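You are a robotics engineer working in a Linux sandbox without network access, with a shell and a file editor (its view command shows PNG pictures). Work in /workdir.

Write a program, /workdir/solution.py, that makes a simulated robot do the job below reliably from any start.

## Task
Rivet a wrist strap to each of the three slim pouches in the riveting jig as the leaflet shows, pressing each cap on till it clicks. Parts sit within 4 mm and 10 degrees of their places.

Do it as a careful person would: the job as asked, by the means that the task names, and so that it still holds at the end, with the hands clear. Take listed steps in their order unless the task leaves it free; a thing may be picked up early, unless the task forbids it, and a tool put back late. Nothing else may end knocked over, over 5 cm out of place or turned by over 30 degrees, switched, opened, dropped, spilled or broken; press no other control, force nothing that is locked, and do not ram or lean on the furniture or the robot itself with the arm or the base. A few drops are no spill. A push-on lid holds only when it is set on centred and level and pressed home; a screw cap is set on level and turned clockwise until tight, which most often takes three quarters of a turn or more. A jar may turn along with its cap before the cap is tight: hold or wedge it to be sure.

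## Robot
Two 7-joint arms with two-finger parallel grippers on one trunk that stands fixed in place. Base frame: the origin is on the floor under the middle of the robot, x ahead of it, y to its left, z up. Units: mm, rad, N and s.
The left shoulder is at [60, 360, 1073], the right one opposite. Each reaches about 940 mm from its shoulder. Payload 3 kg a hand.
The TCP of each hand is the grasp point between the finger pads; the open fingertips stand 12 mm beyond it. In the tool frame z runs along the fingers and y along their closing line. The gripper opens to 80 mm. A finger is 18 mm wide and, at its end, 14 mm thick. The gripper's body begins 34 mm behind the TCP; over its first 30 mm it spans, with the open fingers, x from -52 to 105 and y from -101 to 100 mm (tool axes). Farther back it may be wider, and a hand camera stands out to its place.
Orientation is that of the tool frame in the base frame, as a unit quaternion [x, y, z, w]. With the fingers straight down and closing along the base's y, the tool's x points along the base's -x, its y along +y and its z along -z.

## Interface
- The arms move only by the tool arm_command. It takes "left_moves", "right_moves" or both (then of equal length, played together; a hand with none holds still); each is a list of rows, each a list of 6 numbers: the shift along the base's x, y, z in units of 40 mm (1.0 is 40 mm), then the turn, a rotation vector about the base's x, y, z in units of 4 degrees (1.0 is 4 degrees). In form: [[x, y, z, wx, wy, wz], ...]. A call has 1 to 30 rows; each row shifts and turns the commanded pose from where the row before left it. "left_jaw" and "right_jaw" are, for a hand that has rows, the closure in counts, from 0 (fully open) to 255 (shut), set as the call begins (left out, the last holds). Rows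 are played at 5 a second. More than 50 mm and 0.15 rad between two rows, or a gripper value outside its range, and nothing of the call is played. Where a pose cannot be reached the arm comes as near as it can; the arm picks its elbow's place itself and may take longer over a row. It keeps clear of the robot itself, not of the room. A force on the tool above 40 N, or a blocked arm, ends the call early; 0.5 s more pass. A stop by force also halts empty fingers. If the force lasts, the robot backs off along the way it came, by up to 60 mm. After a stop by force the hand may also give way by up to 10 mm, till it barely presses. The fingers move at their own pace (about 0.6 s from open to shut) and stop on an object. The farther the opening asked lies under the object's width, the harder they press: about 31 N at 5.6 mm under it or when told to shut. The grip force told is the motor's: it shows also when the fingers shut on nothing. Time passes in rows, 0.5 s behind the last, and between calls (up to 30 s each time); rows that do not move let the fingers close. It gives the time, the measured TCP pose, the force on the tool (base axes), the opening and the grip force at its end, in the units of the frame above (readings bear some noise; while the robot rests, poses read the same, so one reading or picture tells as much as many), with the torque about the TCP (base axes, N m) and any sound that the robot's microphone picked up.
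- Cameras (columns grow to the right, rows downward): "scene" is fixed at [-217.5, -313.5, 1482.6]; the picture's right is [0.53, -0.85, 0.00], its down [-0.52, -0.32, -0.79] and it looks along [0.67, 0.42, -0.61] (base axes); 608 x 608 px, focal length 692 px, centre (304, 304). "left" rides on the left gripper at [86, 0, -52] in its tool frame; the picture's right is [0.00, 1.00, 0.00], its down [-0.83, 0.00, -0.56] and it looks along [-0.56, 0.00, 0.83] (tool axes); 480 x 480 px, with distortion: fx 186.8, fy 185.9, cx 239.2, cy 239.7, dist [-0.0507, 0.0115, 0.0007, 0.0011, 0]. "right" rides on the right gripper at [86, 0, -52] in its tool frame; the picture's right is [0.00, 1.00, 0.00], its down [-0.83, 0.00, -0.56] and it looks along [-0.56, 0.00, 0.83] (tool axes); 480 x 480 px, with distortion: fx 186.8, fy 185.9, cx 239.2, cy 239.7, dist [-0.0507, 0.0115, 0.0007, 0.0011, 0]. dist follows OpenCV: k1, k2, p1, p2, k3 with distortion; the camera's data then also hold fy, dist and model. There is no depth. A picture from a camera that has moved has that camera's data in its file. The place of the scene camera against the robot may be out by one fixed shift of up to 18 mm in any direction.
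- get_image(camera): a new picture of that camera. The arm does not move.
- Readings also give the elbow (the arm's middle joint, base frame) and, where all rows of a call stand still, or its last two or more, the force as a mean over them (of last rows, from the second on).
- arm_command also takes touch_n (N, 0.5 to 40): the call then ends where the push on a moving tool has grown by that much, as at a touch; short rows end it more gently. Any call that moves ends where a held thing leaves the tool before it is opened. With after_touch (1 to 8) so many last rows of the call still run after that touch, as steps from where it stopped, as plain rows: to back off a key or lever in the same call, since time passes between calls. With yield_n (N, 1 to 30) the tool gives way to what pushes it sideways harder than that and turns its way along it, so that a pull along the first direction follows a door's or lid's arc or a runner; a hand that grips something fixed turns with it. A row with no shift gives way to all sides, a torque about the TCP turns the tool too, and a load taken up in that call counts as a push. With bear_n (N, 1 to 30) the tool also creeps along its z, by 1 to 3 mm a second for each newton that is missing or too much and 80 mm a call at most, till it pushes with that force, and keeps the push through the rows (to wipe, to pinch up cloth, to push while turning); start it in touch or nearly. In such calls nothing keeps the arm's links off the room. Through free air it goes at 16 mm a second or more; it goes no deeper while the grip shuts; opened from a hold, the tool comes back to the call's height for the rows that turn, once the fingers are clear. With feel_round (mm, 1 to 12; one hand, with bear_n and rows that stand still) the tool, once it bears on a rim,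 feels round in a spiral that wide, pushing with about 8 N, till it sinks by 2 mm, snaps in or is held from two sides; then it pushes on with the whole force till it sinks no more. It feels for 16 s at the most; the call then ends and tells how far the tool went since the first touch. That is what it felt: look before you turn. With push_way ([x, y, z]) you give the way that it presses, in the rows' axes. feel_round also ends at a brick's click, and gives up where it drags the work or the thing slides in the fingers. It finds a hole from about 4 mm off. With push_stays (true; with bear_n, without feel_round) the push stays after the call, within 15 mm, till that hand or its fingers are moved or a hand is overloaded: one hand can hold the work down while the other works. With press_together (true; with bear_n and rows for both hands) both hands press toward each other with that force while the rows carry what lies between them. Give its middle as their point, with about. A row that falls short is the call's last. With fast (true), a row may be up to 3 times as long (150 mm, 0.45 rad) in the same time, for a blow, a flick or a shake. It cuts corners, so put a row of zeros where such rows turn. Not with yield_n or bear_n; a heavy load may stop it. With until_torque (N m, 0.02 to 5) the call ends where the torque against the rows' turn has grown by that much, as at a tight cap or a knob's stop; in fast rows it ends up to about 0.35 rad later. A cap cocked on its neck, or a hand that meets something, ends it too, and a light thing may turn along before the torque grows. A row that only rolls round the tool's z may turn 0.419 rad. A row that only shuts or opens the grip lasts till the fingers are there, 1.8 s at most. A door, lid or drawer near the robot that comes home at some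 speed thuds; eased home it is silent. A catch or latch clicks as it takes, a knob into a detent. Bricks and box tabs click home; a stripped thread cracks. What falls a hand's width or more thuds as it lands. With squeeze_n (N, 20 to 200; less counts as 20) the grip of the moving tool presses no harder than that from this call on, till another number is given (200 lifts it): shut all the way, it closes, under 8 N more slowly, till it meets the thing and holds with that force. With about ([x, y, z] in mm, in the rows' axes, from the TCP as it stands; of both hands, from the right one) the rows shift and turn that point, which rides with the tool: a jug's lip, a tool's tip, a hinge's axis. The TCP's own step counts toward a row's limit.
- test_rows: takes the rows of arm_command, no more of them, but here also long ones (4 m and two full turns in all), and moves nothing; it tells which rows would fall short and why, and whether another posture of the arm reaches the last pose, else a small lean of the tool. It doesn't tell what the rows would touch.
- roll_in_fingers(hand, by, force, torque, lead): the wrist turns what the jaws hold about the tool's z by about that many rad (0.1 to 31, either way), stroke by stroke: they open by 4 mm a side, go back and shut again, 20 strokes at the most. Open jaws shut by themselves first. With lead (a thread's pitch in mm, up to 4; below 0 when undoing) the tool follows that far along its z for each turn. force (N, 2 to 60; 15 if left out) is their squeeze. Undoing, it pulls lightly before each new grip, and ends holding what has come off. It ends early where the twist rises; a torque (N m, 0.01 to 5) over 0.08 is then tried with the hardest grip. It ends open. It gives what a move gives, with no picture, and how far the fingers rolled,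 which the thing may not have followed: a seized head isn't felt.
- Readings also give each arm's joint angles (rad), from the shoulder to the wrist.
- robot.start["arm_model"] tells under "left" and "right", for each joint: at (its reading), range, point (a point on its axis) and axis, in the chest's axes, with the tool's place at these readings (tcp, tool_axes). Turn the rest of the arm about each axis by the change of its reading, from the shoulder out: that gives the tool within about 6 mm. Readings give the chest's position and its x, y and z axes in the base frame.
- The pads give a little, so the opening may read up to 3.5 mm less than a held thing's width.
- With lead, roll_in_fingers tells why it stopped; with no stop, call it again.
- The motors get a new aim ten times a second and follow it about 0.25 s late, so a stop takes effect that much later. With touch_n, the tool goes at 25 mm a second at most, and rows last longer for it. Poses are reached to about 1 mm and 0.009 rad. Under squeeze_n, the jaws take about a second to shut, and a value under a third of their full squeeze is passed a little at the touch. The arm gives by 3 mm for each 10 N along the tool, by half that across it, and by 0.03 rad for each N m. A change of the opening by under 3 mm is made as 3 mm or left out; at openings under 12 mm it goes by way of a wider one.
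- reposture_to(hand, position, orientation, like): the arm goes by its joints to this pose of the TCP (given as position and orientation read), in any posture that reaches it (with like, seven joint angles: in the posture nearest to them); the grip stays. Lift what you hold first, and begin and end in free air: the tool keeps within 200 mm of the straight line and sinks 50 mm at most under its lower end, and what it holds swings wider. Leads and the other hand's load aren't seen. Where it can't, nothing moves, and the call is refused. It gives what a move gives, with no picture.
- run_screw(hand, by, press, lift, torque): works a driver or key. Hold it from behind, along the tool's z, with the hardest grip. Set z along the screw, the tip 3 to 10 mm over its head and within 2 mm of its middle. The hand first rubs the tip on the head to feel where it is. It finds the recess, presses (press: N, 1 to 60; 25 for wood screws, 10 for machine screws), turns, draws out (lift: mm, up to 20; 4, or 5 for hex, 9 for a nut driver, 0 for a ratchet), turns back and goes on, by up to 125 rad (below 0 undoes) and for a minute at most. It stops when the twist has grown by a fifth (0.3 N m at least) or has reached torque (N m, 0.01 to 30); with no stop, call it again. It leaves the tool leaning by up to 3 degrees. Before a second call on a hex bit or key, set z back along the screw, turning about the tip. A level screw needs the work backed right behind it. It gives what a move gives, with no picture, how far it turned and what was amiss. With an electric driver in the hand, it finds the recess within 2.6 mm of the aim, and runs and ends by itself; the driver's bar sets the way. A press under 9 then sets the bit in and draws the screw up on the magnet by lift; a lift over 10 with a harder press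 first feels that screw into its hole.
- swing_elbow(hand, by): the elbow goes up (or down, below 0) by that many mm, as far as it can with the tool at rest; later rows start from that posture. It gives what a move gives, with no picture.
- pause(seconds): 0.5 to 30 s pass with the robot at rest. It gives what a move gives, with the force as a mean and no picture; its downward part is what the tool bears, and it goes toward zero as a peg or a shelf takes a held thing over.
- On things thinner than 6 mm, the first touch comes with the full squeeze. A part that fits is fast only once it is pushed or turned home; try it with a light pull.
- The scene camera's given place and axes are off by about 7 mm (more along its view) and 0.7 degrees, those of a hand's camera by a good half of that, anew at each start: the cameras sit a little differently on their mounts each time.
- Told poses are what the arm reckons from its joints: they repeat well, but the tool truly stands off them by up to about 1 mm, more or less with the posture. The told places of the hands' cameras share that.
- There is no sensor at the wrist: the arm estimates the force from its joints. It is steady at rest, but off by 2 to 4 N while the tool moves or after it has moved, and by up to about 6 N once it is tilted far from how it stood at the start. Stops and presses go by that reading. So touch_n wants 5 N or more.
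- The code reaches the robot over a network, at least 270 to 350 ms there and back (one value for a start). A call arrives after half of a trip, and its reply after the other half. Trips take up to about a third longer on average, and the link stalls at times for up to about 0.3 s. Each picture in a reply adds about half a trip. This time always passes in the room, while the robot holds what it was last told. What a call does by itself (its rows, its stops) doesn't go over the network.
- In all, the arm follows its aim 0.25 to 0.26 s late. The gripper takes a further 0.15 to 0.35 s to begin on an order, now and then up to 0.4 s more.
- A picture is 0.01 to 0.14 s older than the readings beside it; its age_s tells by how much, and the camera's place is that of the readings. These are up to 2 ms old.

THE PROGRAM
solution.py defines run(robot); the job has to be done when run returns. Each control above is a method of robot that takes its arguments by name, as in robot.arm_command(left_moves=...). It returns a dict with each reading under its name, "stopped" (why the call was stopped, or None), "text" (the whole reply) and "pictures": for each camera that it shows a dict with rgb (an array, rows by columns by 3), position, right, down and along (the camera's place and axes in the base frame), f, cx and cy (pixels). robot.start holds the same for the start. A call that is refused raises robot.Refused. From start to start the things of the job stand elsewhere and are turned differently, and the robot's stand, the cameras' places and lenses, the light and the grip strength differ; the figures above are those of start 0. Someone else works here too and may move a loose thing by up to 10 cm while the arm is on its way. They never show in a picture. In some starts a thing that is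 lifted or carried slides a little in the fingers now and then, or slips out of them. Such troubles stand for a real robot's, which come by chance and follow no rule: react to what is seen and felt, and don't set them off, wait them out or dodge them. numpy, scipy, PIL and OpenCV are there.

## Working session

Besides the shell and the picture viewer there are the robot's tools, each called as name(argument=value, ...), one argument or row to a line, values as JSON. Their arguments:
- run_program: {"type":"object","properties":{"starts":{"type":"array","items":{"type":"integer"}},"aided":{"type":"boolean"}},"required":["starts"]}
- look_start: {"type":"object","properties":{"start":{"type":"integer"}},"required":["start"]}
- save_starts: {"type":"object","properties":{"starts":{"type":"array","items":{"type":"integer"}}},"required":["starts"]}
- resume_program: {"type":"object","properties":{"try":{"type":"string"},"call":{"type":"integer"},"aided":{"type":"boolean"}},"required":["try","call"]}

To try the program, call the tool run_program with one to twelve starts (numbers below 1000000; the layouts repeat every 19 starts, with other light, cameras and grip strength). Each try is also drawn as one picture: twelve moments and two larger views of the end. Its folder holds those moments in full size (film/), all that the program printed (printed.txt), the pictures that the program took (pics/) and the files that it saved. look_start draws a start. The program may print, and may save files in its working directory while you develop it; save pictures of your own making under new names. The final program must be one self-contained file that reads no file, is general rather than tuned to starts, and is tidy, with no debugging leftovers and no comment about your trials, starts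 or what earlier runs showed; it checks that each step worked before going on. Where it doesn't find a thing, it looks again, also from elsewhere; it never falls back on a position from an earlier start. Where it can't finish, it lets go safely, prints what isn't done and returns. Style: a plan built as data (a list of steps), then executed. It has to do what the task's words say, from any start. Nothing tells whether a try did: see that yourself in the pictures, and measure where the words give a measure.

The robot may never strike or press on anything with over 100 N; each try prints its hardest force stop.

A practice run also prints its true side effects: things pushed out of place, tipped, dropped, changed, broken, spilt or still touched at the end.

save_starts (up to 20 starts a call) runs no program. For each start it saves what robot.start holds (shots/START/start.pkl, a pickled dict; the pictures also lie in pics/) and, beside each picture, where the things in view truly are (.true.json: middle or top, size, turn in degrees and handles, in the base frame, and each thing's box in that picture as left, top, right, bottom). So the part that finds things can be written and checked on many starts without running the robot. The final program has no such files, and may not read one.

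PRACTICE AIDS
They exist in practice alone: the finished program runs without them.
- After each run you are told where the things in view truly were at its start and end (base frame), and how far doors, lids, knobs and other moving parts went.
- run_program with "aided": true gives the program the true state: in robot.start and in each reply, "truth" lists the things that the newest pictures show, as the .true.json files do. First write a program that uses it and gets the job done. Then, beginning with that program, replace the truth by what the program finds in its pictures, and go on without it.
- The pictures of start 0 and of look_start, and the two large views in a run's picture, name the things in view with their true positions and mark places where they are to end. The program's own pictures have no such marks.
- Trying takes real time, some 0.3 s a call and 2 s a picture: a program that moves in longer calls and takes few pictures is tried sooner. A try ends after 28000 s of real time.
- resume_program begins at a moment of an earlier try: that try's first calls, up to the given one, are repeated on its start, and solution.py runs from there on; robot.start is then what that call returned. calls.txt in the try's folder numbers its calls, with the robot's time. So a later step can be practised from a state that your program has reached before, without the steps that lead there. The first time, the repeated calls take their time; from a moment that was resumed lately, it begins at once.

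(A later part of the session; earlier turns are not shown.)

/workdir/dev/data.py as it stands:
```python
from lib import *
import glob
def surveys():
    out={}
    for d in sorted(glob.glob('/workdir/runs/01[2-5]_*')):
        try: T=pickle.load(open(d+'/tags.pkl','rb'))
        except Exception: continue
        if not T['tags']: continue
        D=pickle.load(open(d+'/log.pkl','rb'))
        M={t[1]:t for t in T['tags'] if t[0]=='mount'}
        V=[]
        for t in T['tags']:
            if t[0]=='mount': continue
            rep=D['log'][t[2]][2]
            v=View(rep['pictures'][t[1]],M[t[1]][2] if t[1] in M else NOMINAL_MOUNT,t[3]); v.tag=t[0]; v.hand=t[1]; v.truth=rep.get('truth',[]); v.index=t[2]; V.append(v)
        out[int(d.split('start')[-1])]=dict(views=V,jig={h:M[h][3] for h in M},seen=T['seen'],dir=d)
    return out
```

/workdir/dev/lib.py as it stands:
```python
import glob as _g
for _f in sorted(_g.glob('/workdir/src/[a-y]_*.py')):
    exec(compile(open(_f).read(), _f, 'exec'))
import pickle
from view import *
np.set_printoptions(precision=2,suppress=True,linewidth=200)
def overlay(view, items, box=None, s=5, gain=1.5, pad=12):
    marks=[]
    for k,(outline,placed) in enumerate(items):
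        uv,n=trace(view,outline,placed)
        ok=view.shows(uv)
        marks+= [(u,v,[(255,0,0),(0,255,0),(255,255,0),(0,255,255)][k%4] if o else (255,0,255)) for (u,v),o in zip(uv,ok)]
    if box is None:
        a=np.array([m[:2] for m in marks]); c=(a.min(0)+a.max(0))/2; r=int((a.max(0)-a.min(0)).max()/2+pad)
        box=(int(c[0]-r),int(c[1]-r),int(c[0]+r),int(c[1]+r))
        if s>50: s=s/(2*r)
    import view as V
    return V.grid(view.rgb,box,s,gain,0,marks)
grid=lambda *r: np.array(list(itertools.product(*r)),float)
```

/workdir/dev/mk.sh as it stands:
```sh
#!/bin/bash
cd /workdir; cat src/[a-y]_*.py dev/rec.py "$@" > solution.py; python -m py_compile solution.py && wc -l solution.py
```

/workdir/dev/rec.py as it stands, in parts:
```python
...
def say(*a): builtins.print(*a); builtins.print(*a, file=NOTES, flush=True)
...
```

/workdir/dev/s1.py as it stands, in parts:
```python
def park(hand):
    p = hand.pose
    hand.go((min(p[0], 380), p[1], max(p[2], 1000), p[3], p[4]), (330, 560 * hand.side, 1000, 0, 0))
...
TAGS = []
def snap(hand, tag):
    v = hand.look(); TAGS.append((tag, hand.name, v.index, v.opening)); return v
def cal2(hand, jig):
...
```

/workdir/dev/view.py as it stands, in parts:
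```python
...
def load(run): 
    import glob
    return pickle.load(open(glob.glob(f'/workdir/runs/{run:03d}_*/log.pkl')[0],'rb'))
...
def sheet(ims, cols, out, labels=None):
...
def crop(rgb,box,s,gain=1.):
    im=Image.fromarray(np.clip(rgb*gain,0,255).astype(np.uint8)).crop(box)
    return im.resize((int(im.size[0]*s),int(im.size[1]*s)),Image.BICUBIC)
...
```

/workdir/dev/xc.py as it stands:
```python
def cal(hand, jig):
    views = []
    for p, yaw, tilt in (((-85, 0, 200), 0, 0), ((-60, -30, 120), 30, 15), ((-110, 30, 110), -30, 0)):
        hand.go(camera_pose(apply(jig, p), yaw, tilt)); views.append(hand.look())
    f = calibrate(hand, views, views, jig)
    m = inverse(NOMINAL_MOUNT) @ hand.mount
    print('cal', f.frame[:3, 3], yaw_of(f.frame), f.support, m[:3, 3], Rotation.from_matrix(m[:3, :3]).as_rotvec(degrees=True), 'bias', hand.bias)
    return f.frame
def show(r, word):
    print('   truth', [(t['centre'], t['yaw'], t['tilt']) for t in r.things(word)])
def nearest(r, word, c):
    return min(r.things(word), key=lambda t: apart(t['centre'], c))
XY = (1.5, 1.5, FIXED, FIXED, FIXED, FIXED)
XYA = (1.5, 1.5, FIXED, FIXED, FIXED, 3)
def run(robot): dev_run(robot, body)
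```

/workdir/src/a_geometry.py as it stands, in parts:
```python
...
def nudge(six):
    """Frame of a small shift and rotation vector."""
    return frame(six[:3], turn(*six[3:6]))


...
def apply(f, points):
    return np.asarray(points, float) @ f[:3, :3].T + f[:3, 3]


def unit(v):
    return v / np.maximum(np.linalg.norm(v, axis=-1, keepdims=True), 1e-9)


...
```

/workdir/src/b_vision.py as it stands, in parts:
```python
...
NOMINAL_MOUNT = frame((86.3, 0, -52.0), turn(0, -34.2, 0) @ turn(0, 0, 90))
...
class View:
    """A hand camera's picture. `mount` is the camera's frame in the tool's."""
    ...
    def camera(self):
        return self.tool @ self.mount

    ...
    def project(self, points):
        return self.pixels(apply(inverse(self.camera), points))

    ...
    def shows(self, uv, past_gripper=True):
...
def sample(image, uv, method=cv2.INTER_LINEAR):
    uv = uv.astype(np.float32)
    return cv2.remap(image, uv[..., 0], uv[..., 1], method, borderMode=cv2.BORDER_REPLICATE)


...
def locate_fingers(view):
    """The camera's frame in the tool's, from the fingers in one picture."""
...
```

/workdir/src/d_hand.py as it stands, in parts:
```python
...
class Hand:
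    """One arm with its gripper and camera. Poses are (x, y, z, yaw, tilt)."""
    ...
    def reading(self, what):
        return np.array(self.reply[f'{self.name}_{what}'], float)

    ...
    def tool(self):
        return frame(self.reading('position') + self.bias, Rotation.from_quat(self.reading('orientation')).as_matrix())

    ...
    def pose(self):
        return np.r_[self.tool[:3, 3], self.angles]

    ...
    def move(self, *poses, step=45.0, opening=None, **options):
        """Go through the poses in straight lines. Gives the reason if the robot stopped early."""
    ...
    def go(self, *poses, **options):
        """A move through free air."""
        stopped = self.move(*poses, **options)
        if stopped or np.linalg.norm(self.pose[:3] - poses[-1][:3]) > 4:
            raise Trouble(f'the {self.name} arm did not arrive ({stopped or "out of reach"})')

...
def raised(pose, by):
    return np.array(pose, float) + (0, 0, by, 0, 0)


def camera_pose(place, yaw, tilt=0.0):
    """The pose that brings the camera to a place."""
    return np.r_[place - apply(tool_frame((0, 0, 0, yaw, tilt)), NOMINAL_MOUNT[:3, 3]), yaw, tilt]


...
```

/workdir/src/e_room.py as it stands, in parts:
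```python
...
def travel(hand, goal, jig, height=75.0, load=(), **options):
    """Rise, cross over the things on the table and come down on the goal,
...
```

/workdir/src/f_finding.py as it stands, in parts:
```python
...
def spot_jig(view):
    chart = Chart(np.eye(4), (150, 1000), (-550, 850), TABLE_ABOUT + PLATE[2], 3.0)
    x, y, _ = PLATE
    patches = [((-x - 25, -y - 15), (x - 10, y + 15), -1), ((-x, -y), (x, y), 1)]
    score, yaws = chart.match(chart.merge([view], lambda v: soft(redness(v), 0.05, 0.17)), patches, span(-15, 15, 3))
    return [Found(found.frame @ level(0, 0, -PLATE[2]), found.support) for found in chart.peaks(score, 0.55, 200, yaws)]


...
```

View /workdir/tmp/a.png

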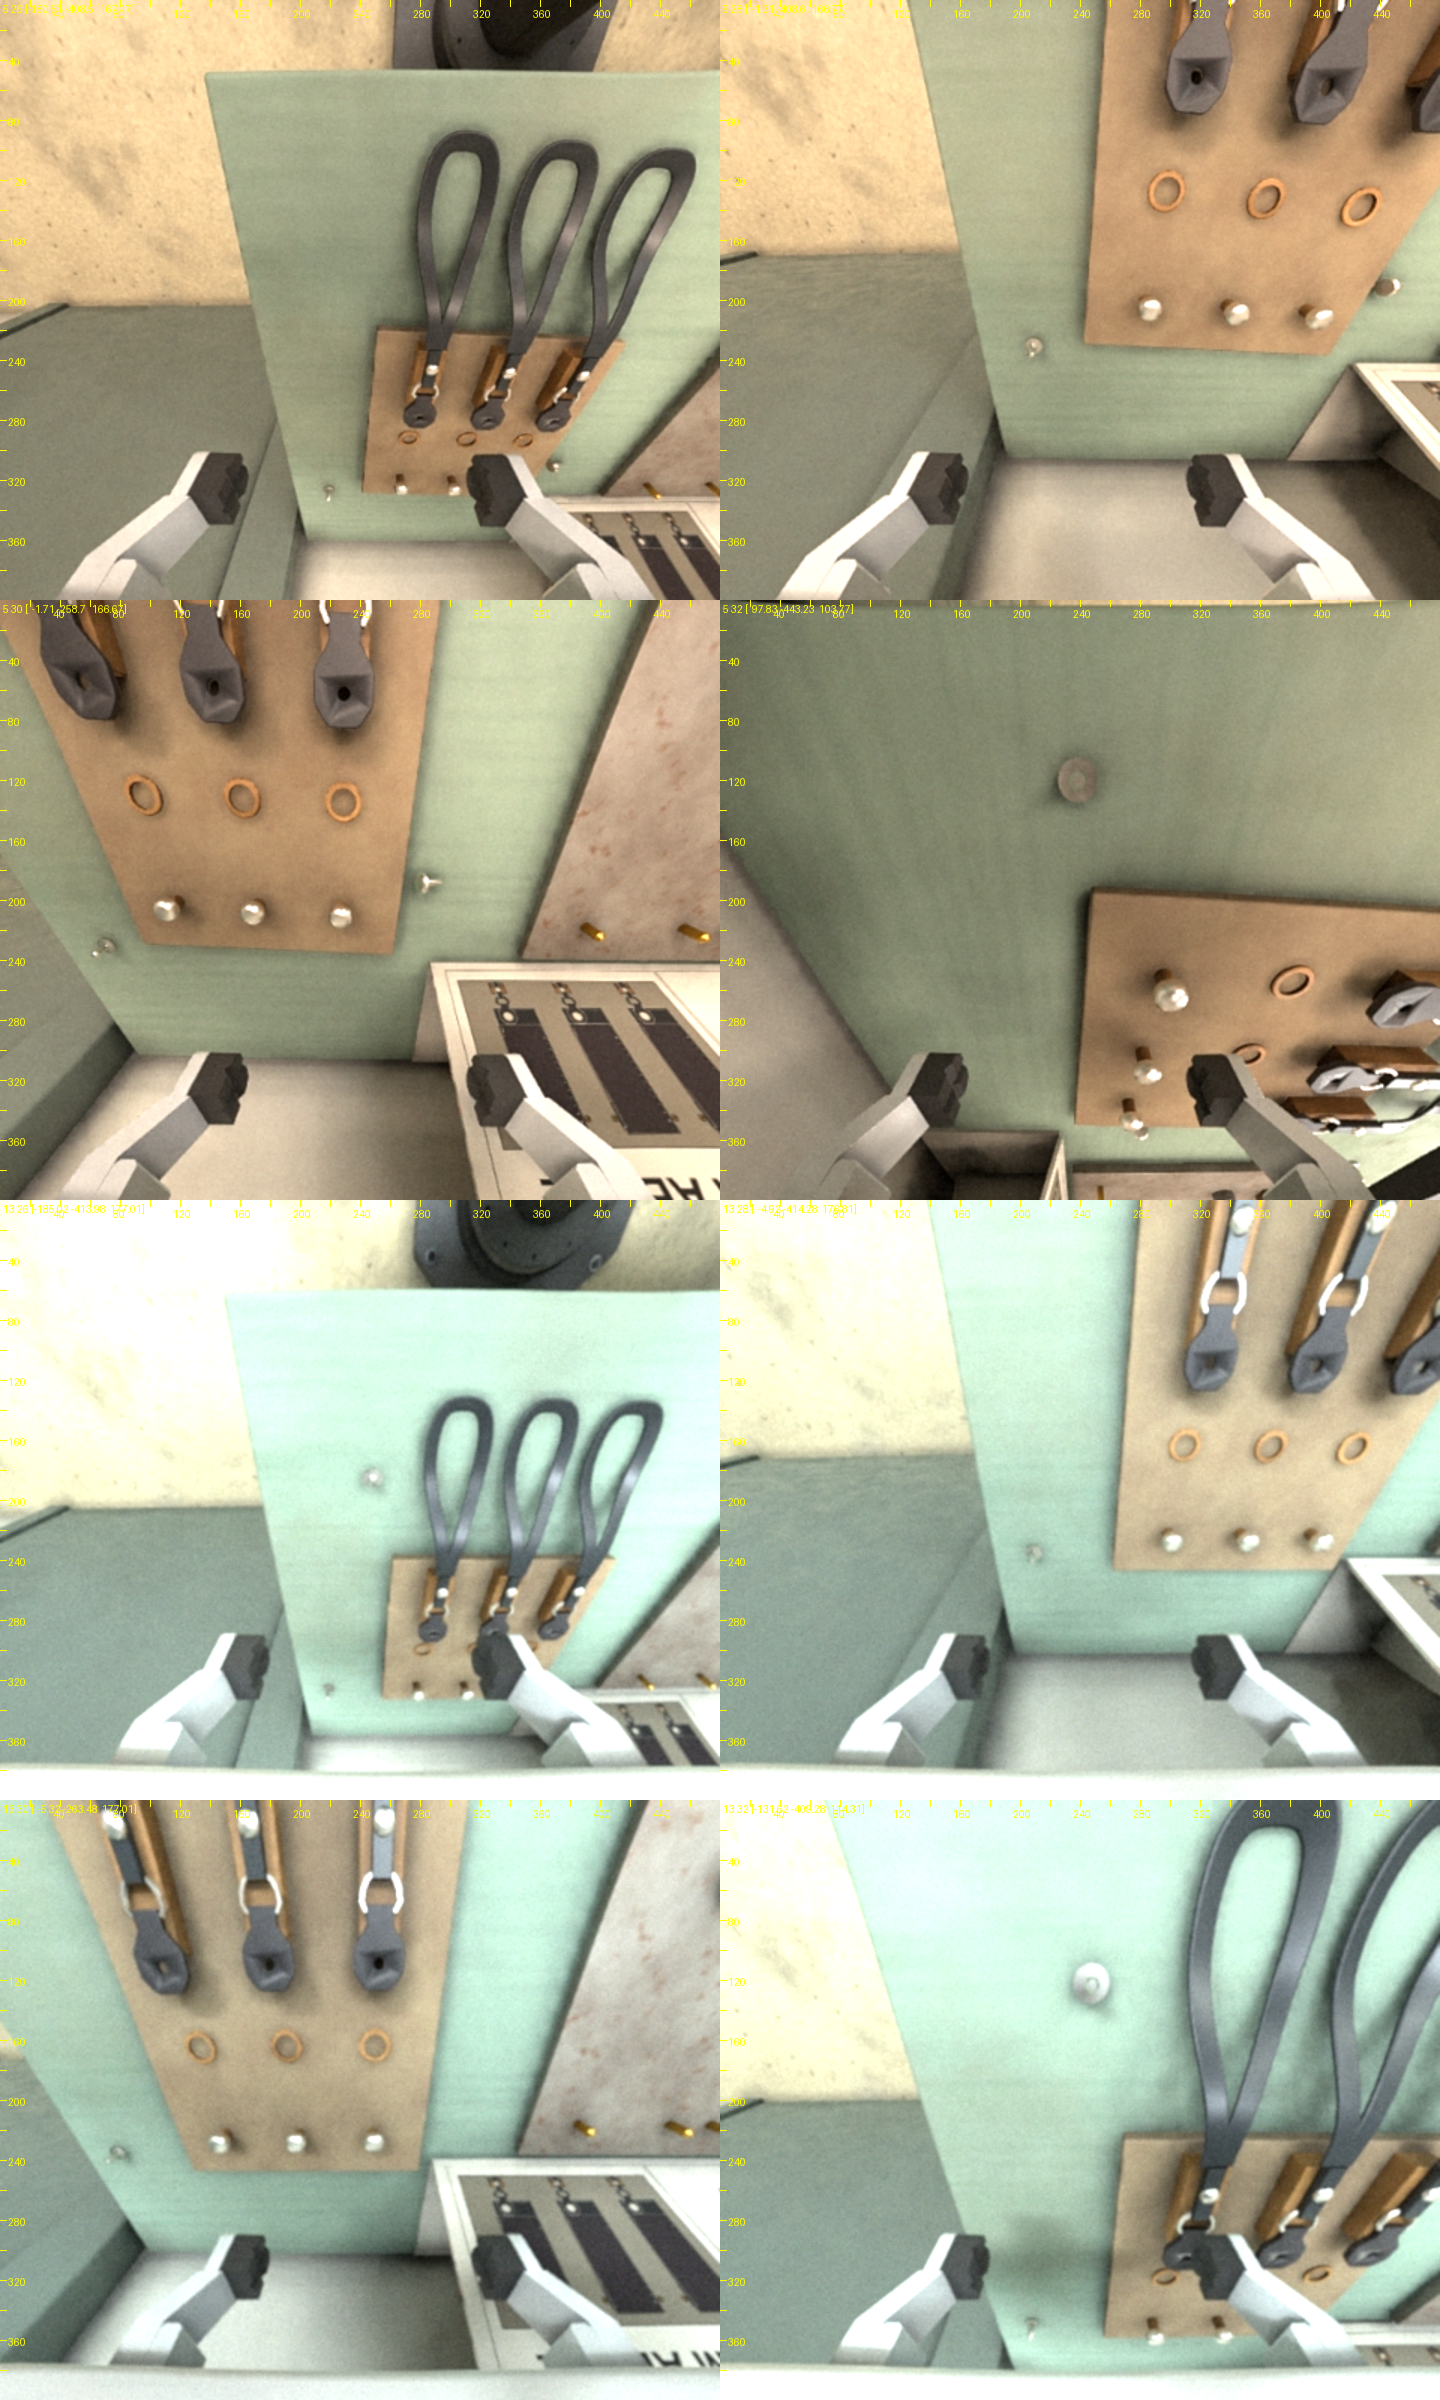

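```bash
cd /workdir/dev; cat >> lib.py <<'E'
def ray(v,u,w):
    K=np.array([[v.focal[0],0,v.centre[0]],[0,v.focal[1],v.centre[1]],[0,0,1.]])
    n=cv2.undistortPointsIter(np.array([[[u,w]]],float),K,np.array(v.dist),None,None,(3,30,1e-9))[0,0]
    return v.camera[:3,3],unit(v.camera[:3,:3]@np.r_[n,1])
def onplane(v,u,w,axis,val):
    o,d=ray(v,u,w); return o+d*(val-o[axis])/d[axis]
def cross2(a,b):
    (o,d),(p,e)=a,b; t=np.linalg.solve(np.c_[d[:2],-e[:2]],(p-o)[:2]); return (o+d*t[0])[:2]
E
cat > t12.py <<'E'
from data import *
S=surveys(); d=S[5]; V=[v for v in d['views'] if v.tag=='survey']; J=d['jig']['right'][:3,3]
print('front-left edge',cross2(ray(V[3],165,350),ray(V[4],30,298))-J[:2], 'wall joint',cross2(ray(V[3],172,340),ray(V[4],60,333))-J[:2])
print('table corner',onplane(V[3],190,306,2,J[2])-J,onplane(V[4],90,302,2,J[2])-J,'near',onplane(V[2],137,49,2,J[2])-J)
print('door foot',onplane(V[2],100,205,2,0)-J,onplane(V[3],100,169,2,0)-J)
print('leaflet foot',onplane(V[4],287,241,2,J[2])-J,'base',onplane(V[4],275,307,2,J[2])-J,onplane(V[3],423,243,2,J[2])-J,onplane(V[3],378,307,2,J[2])-J)
E
python t12.py
cat > s2.py <<'E'
def body(r):
    L, R = Hand(r, 'left'), Hand(r, 'right')
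    park(R)
    p = L.pose; L.go((380, p[1], max(p[2], 1000), 0, 0), (380, 165, 1000, 0, 0)); v = snap(L, 'over')
    v.mount = NOMINAL_MOUNT @ nudge(locate_fingers(v).x); jig = spot_jig(v)[0].frame
    try:
        jig = cal2(L, jig); J = jig[:3, 3]
        L.go(raised(L.pose, 150))
        L.go(camera_pose(np.array([400, 200, 1040.]), -90, -50))
        for yaw in (0, 90, -90, -135):
            R.go((400, -130, 940, yaw, 0)); snap(L, 'hand'); TAGS.append(('pose', R.tool))
        R.go((400, -130, 940, 0, 0)); park(R); L.go(np.r_[L.pose[:3], 0, 0]); park(L)
        jig = cal2(R, jig); J = jig[:3, 3]
        for y, z, yaw, tilt, x0 in ((-350, 45, 0, 0, 155), (-350, 45, 0, -20, 170), (-350, 120, 0, -50, 190), (-330, 45, 90, 0, 105), (-350, 45, 0, -10, 165)):
            travel(R, (J[0] + 20, J[1] + y, J[2] + z + 40, yaw, tilt), jig)
            R.go((J[0] + x0, J[1] + y, J[2] + z, yaw, tilt), step=20, opening=20)
            s = R.move((J[0] + x0 + 45, J[1] + y, J[2] + z, yaw, tilt), step=1.5, touch_n=6)
            say('touch', yaw, tilt, R.pose[:3] - J, R.reading('force'), R.reading('moment'), (s or '')[:60])
            R.go((J[0] + x0 - 10, J[1] + y, J[2] + z, yaw, tilt), (J[0] + 20, J[1] + y, J[2] + z + 40, yaw, tilt), step=20)
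        for x, y, z, yaw, tilt in ((120, -300, 90, 60, 0), (100, -330, 90, 30, -10)):
            travel(R, (J[0] + x, J[1] + y, J[2] + z, yaw, tilt), jig); snap(R, 'leaflet')
    finally:
        pickle.dump(dict(tags=TAGS), open('tags.pkl', 'wb'))
E
cd ..; dev/mk.sh dev/xc.py dev/s1.py dev/s2.py
```

```text
front-left edge [ 142.92 -464.39] wall joint [ 228.72 -492.72]
table corner [ 230.67 -481.78    0.  ] [ 225.88 -481.9     0.  ] near [-218.96 -477.26    0.  ]
door foot [  215.83 -1165.93  -739.58] [  206.7  -1087.78  -739.58]
leaflet foot [ 113.94 -208.14    0.  ] base [ 230.94 -208.37    0.  ] [ 116.3 -203.     0. ] [ 233.1  -204.91    0.  ]
895 solution.py
```

```bash
cd /workdir; sed -i 's/(-350, 45, 0, -10, 165)):/(-350, 45, 0, -10, 165), (-535, 120, 0, -50, 160)):/' dev/s2.py; dev/mk.sh dev/xc.py dev/s1.py dev/s2.py
```

```text
895 solution.py
```

run_program(
  starts=[6],
  aided=true,
)

```text
start 6: the program ran to its end; ended at 146 s after 57 calls; force stops 0; side effects: none; picture: runs/015_start6/film.png
truly, at the start (base frame, mm): rivet post middle [709.0, -77.0, 747.0], turned 76.0 degrees; slim pouch middle [453.0, 379.0, 751.0], turned -167.0 degrees; short strap tab middle [484.0, -90.0, 763.0], turned -180.0 degrees; rivet post middle [506.0, -267.0, 747.0], turned 166.0 degrees; slim pouch middle [447.0, 494.0, 751.0], turned -170.0 degrees; short strap tab middle [484.0, -140.0, 763.0], turned -180.0 degrees; rivet post middle [550.0, -261.0, 747.0], turned 176.0 degrees; slim pouch middle [435.0, 617.0, 751.0], turned -27.0 degrees; short strap tab middle [484.0, -190.0, 763.0], turned -180.0 degrees; rivet cap middle [602.0, -90.0, 763.0], turned -90.0 degrees; rivet cap middle [602.0, -140.0, 763.0], turned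 -90.0 degrees; rivet cap middle [602.0, -190.0, 763.0], turned -90.0 degrees; strap leaflet middle [684.0, 165.0, 888.0], turned -90.0 degrees; riveting jig middle [515.0, 165.0, 754.0], turned -90.0 degrees; rivet board middle [540.0, -140.0, 751.0], turned -90.0 degrees; short wrist strap middle [394.0, -190.0, 751.0]
truly, at the end (base frame, mm): rivet post middle [709.0, -77.0, 747.0], turned 76.0 degrees; slim pouch middle [453.0, 379.0, 751.0], turned -167.0 degrees; short strap tab middle [484.0, -90.0, 763.0], turned -180.0 degrees; rivet post middle [506.0, -267.0, 747.0], turned 166.0 degrees; short strap tab middle [484.0, -140.0, 763.0], turned -180.0 degrees; rivet post middle [550.0, -261.0, 747.0], turned 176.0 degrees; short strap tab middle [484.0, -190.0, 763.0], turned -180.0 degrees; rivet cap middle [602.0, -90.0, 763.0], turned -90.0 degrees; rivet cap middle [602.0, -140.0, 763.0], turned -90.0 degrees; rivet cap middle [602.0, -190.0, 763.0], turned -90.0 degrees; rivet board middle [540.0, -140.0, 751.0], turned -90.0 degrees; short wrist strap middle [394.0, -190.0, 751.0]; short wrist strap middle [394.0, -140.0, 751.0]; short wrist strap middle [394.0, -90.0, 751.0]; strap leaflet middle [684.0, 165.0, 888.0], turned -90.0 degrees; riveting jig middle [515.0, 165.0, 754.0], turned -90.0 degrees
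touch 0 0 [ 181.96 -349.32   44.33] [ 1.4  1.3 -0.6] [-0.18  0.21  0.  ] stopped in row 20 (right hand): the force on the tool change
touch 0 -20 [ 200.46 -349.82   45.23] [0.6 0.5 1.1] [-0.18  0.28 -0.12] stopped in row 23 (right hand): the force on the tool change
touch 0 -50 [ 218.96 -349.62  120.13] [ 2.3  3.4 -0.1] [-0.31  0.31 -0.26] stopped in row 22 (right hand): the force on the tool change
touch 90 0 [ 133.66 -330.42   44.83] [-1.2  1.5  0. ] [-0.18  0.06 -0.16] stopped in row 21 (right hand): the force on the tool change
touch 0 -10 [ 190.36 -349.32   45.13] [0.4 0.8 1.9] [-0.17  0.29  0.09] stopped in row 19 (right hand): the force on the tool change
touch 0 -50 [ 173.76 -536.72  120.93] [1.8 3.7 2.1] [-0.23  0.36 -0.28] stopped in row 13 (right hand): the force on the tool change
```

```bash
cd /workdir/dev; cat > t13.py <<'E'
from lib import *
d=glob_=__import__('glob').glob('/workdir/runs/015_*')[0]
T=pickle.load(open(d+'/tags.pkl','rb'))['tags']; D=pickle.load(open(d+'/log.pkl','rb'))
M={t[1]:t for t in T if t[0]=='mount'}; ims=[]
for k,t in enumerate(T):
    if t[0]=='hand':
        v=View(D['log'][t[2]][2]['pictures']['left'],M['left'][2],t[3]); tool=T[k+1][1]
        X,Z=np.meshgrid(np.arange(-180,180,.5),np.arange(330,-30,-.5))
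        P=tool[:3,3]+np.stack([X,0*X,Z],-1)
        im=Image.fromarray(np.clip(sample(v.rgb,v.project(P),cv2.INTER_CUBIC)*1.2,0,255).astype(np.uint8)); dr=ImageDraw.Draw(im)
        for x in range(-160,180,20):
            for z in range(-20,330,20):
                u,w=(x+180)*2,(330-z)*2; dr.ellipse([u-1,w-1,u+1,w+1],fill=(255,0,0) if x==0 or z==0 else (0,255,255))
            dr.text(((x+180)*2-6,2),str(x),fill=(255,255,0))
        for z in range(-20,330,20): dr.text((2,(330-z)*2-5),str(z),fill=(255,255,0))
        ims.append(im); print(v.camera[:3,3]-tool[:3,3])
sheet(ims,2,'a.png')
E
python t13.py
```

```text
[ -0.73 338.49  94.45]
[ -1.03 338.19  96.26]
[ -1.73 338.49  96.16]
[ -0.83 338.09  96.66]
```

View /workdir/tmp/a.png

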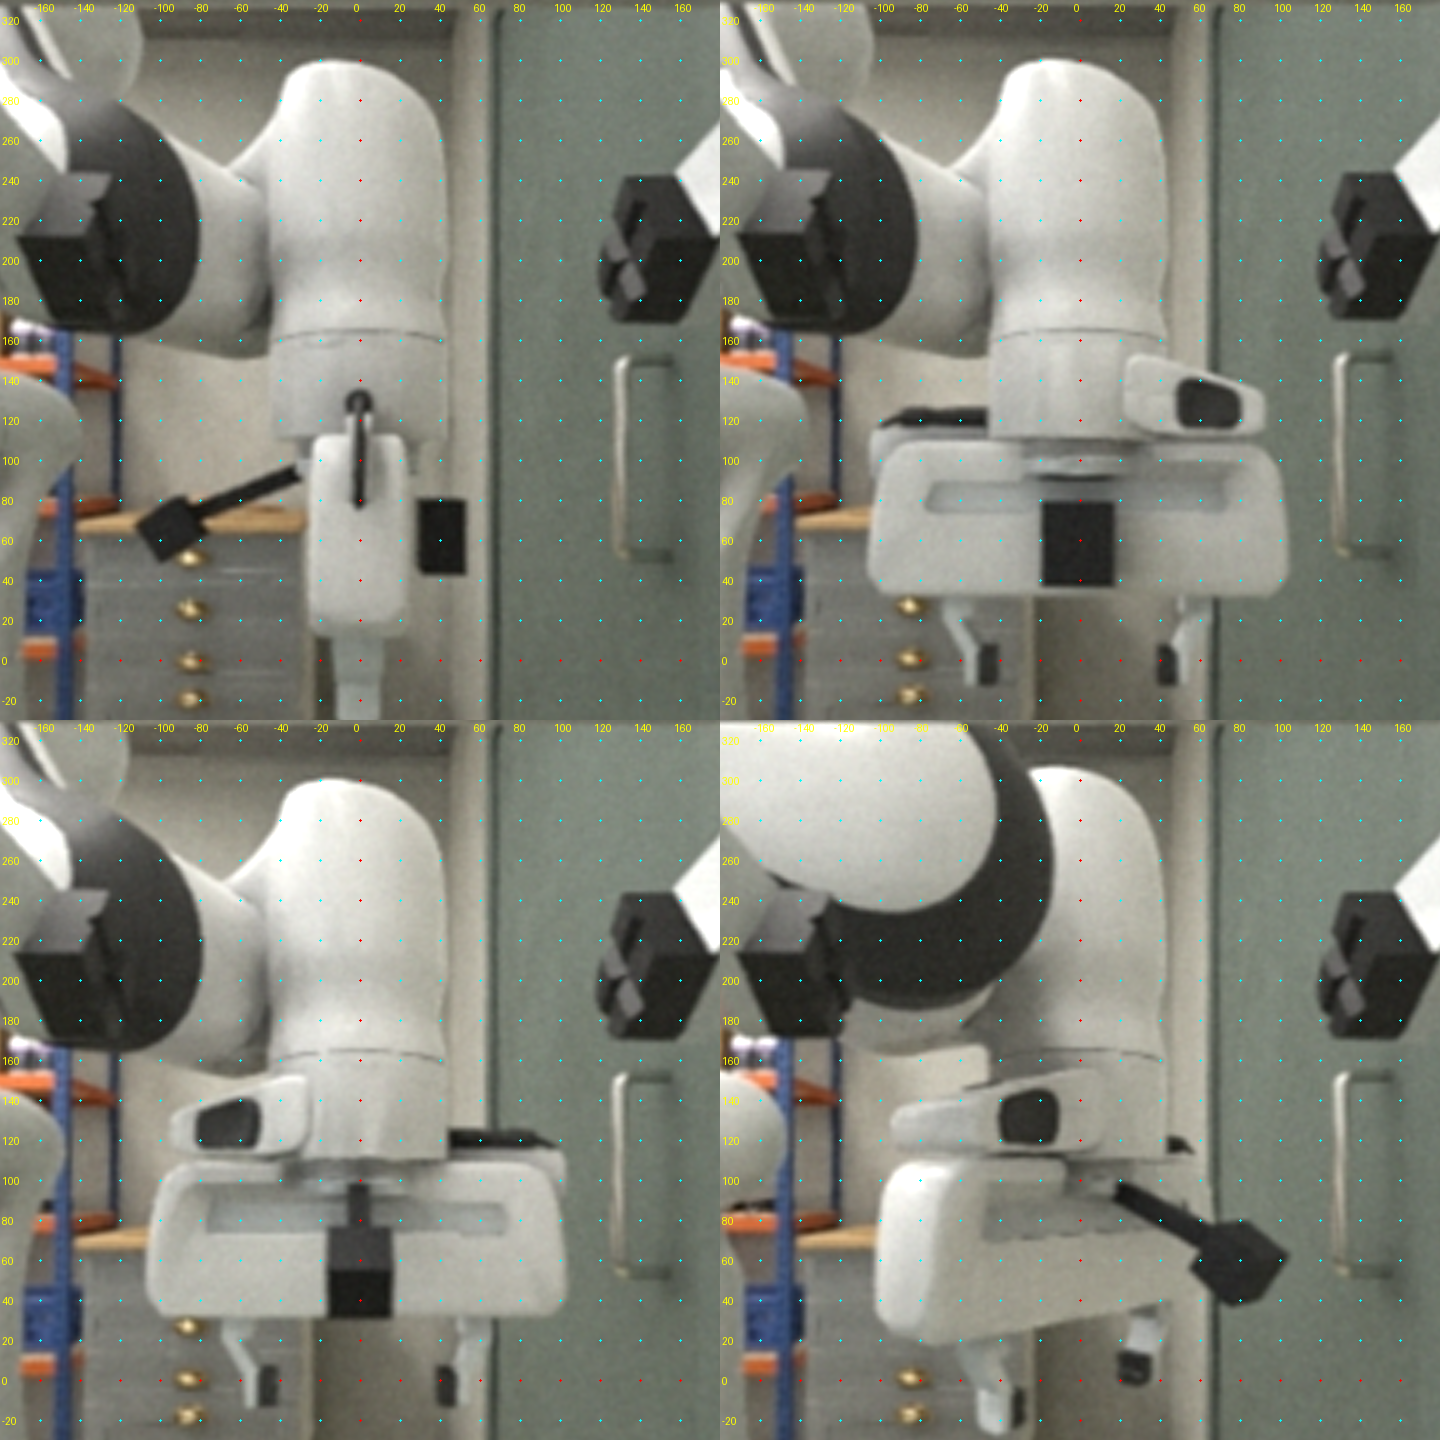

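```bash
cd /workdir/dev; cat > t13.py <<'E'
from lib import *
import view as VV
d=__import__('glob').glob('/workdir/runs/015_*')[0]
T=pickle.load(open(d+'/tags.pkl','rb'))['tags']; D=pickle.load(open(d+'/log.pkl','rb'))
M={t[1]:t for t in T if t[0]=='mount'}; ims=[]; jig=M['right'][3]; VS=[]
for k,t in enumerate(T):
    if t[0]=='leaflet':
        v=View(D['log'][t[2]][2]['pictures']['right'],M['right'][2],t[3]); VS.append(v)
        P=[(111+.39*z,-210,z) for z in range(0,200,10)]+[(x,-210,0) for x in range(111,235,10)]
        ims.append(VV.grid(v.rgb,(160,160,480,400),3,1.8,10,[tuple(p) for p in v.project(apply(jig,P))]))
if __name__=='__main__': sheet(ims,2,'a.png')
E
python t13.py
```

```text
(no output)
```

View /workdir/tmp/a.png

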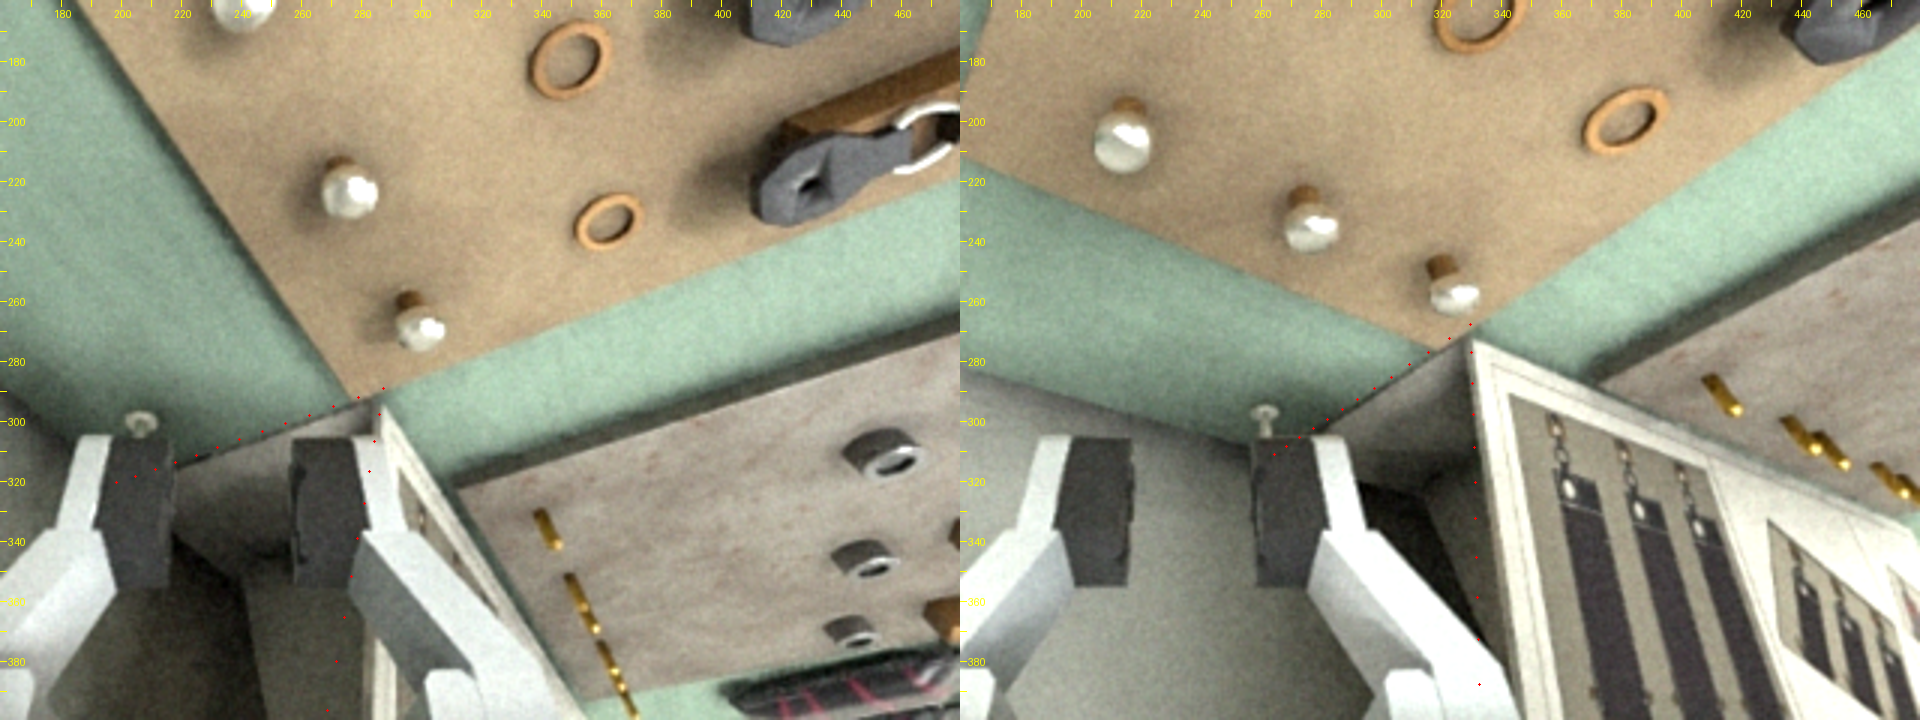

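```bash
cd /workdir/dev; sed -i "s/01\[2-5\]_/01[2-4]_/" data.py; cat > t11.py <<'E'
from data import *
S=surveys(); ims=[];lab=[]
d=S[5]; V=[v for v in d['views'] if v.tag=='survey']; J=d['jig']['right'][:3,3]
print('strut',onplane(V[3],438,305,2,J[2]+2)-J,onplane(V[3],455,288,2,J[2]+2)-J)
for s in (15,11,17,21,4):
    d=S[s]; t=[t for t in d['seen'] if 'post' in t['name'] and t['tilt']>5][0]
    V=sorted([v for v in d['views'] if v.tag in('post','survey')],key=lambda v:np.linalg.norm(v.camera[:3,3]-t['centre']))
    V=[v for v in V if v.shows(v.project(np.array(t['centre'])))][:5]
    for v in V:
        u,w=v.project(np.array(t['centre'])).astype(int)
        ims.append(crop(v.rgb,(u-35,w-35,u+35,w+35),4,1.3)); lab.append(f"{s} {t['tilt']} {np.round(v.camera[:3,3]-t['centre'])}")
sheet(ims,5,'a.png',lab)
E
python t11.py
```

```text
strut [ 227.1  -117.47    2.  ] [ 189.87 -116.98    2.  ]
```

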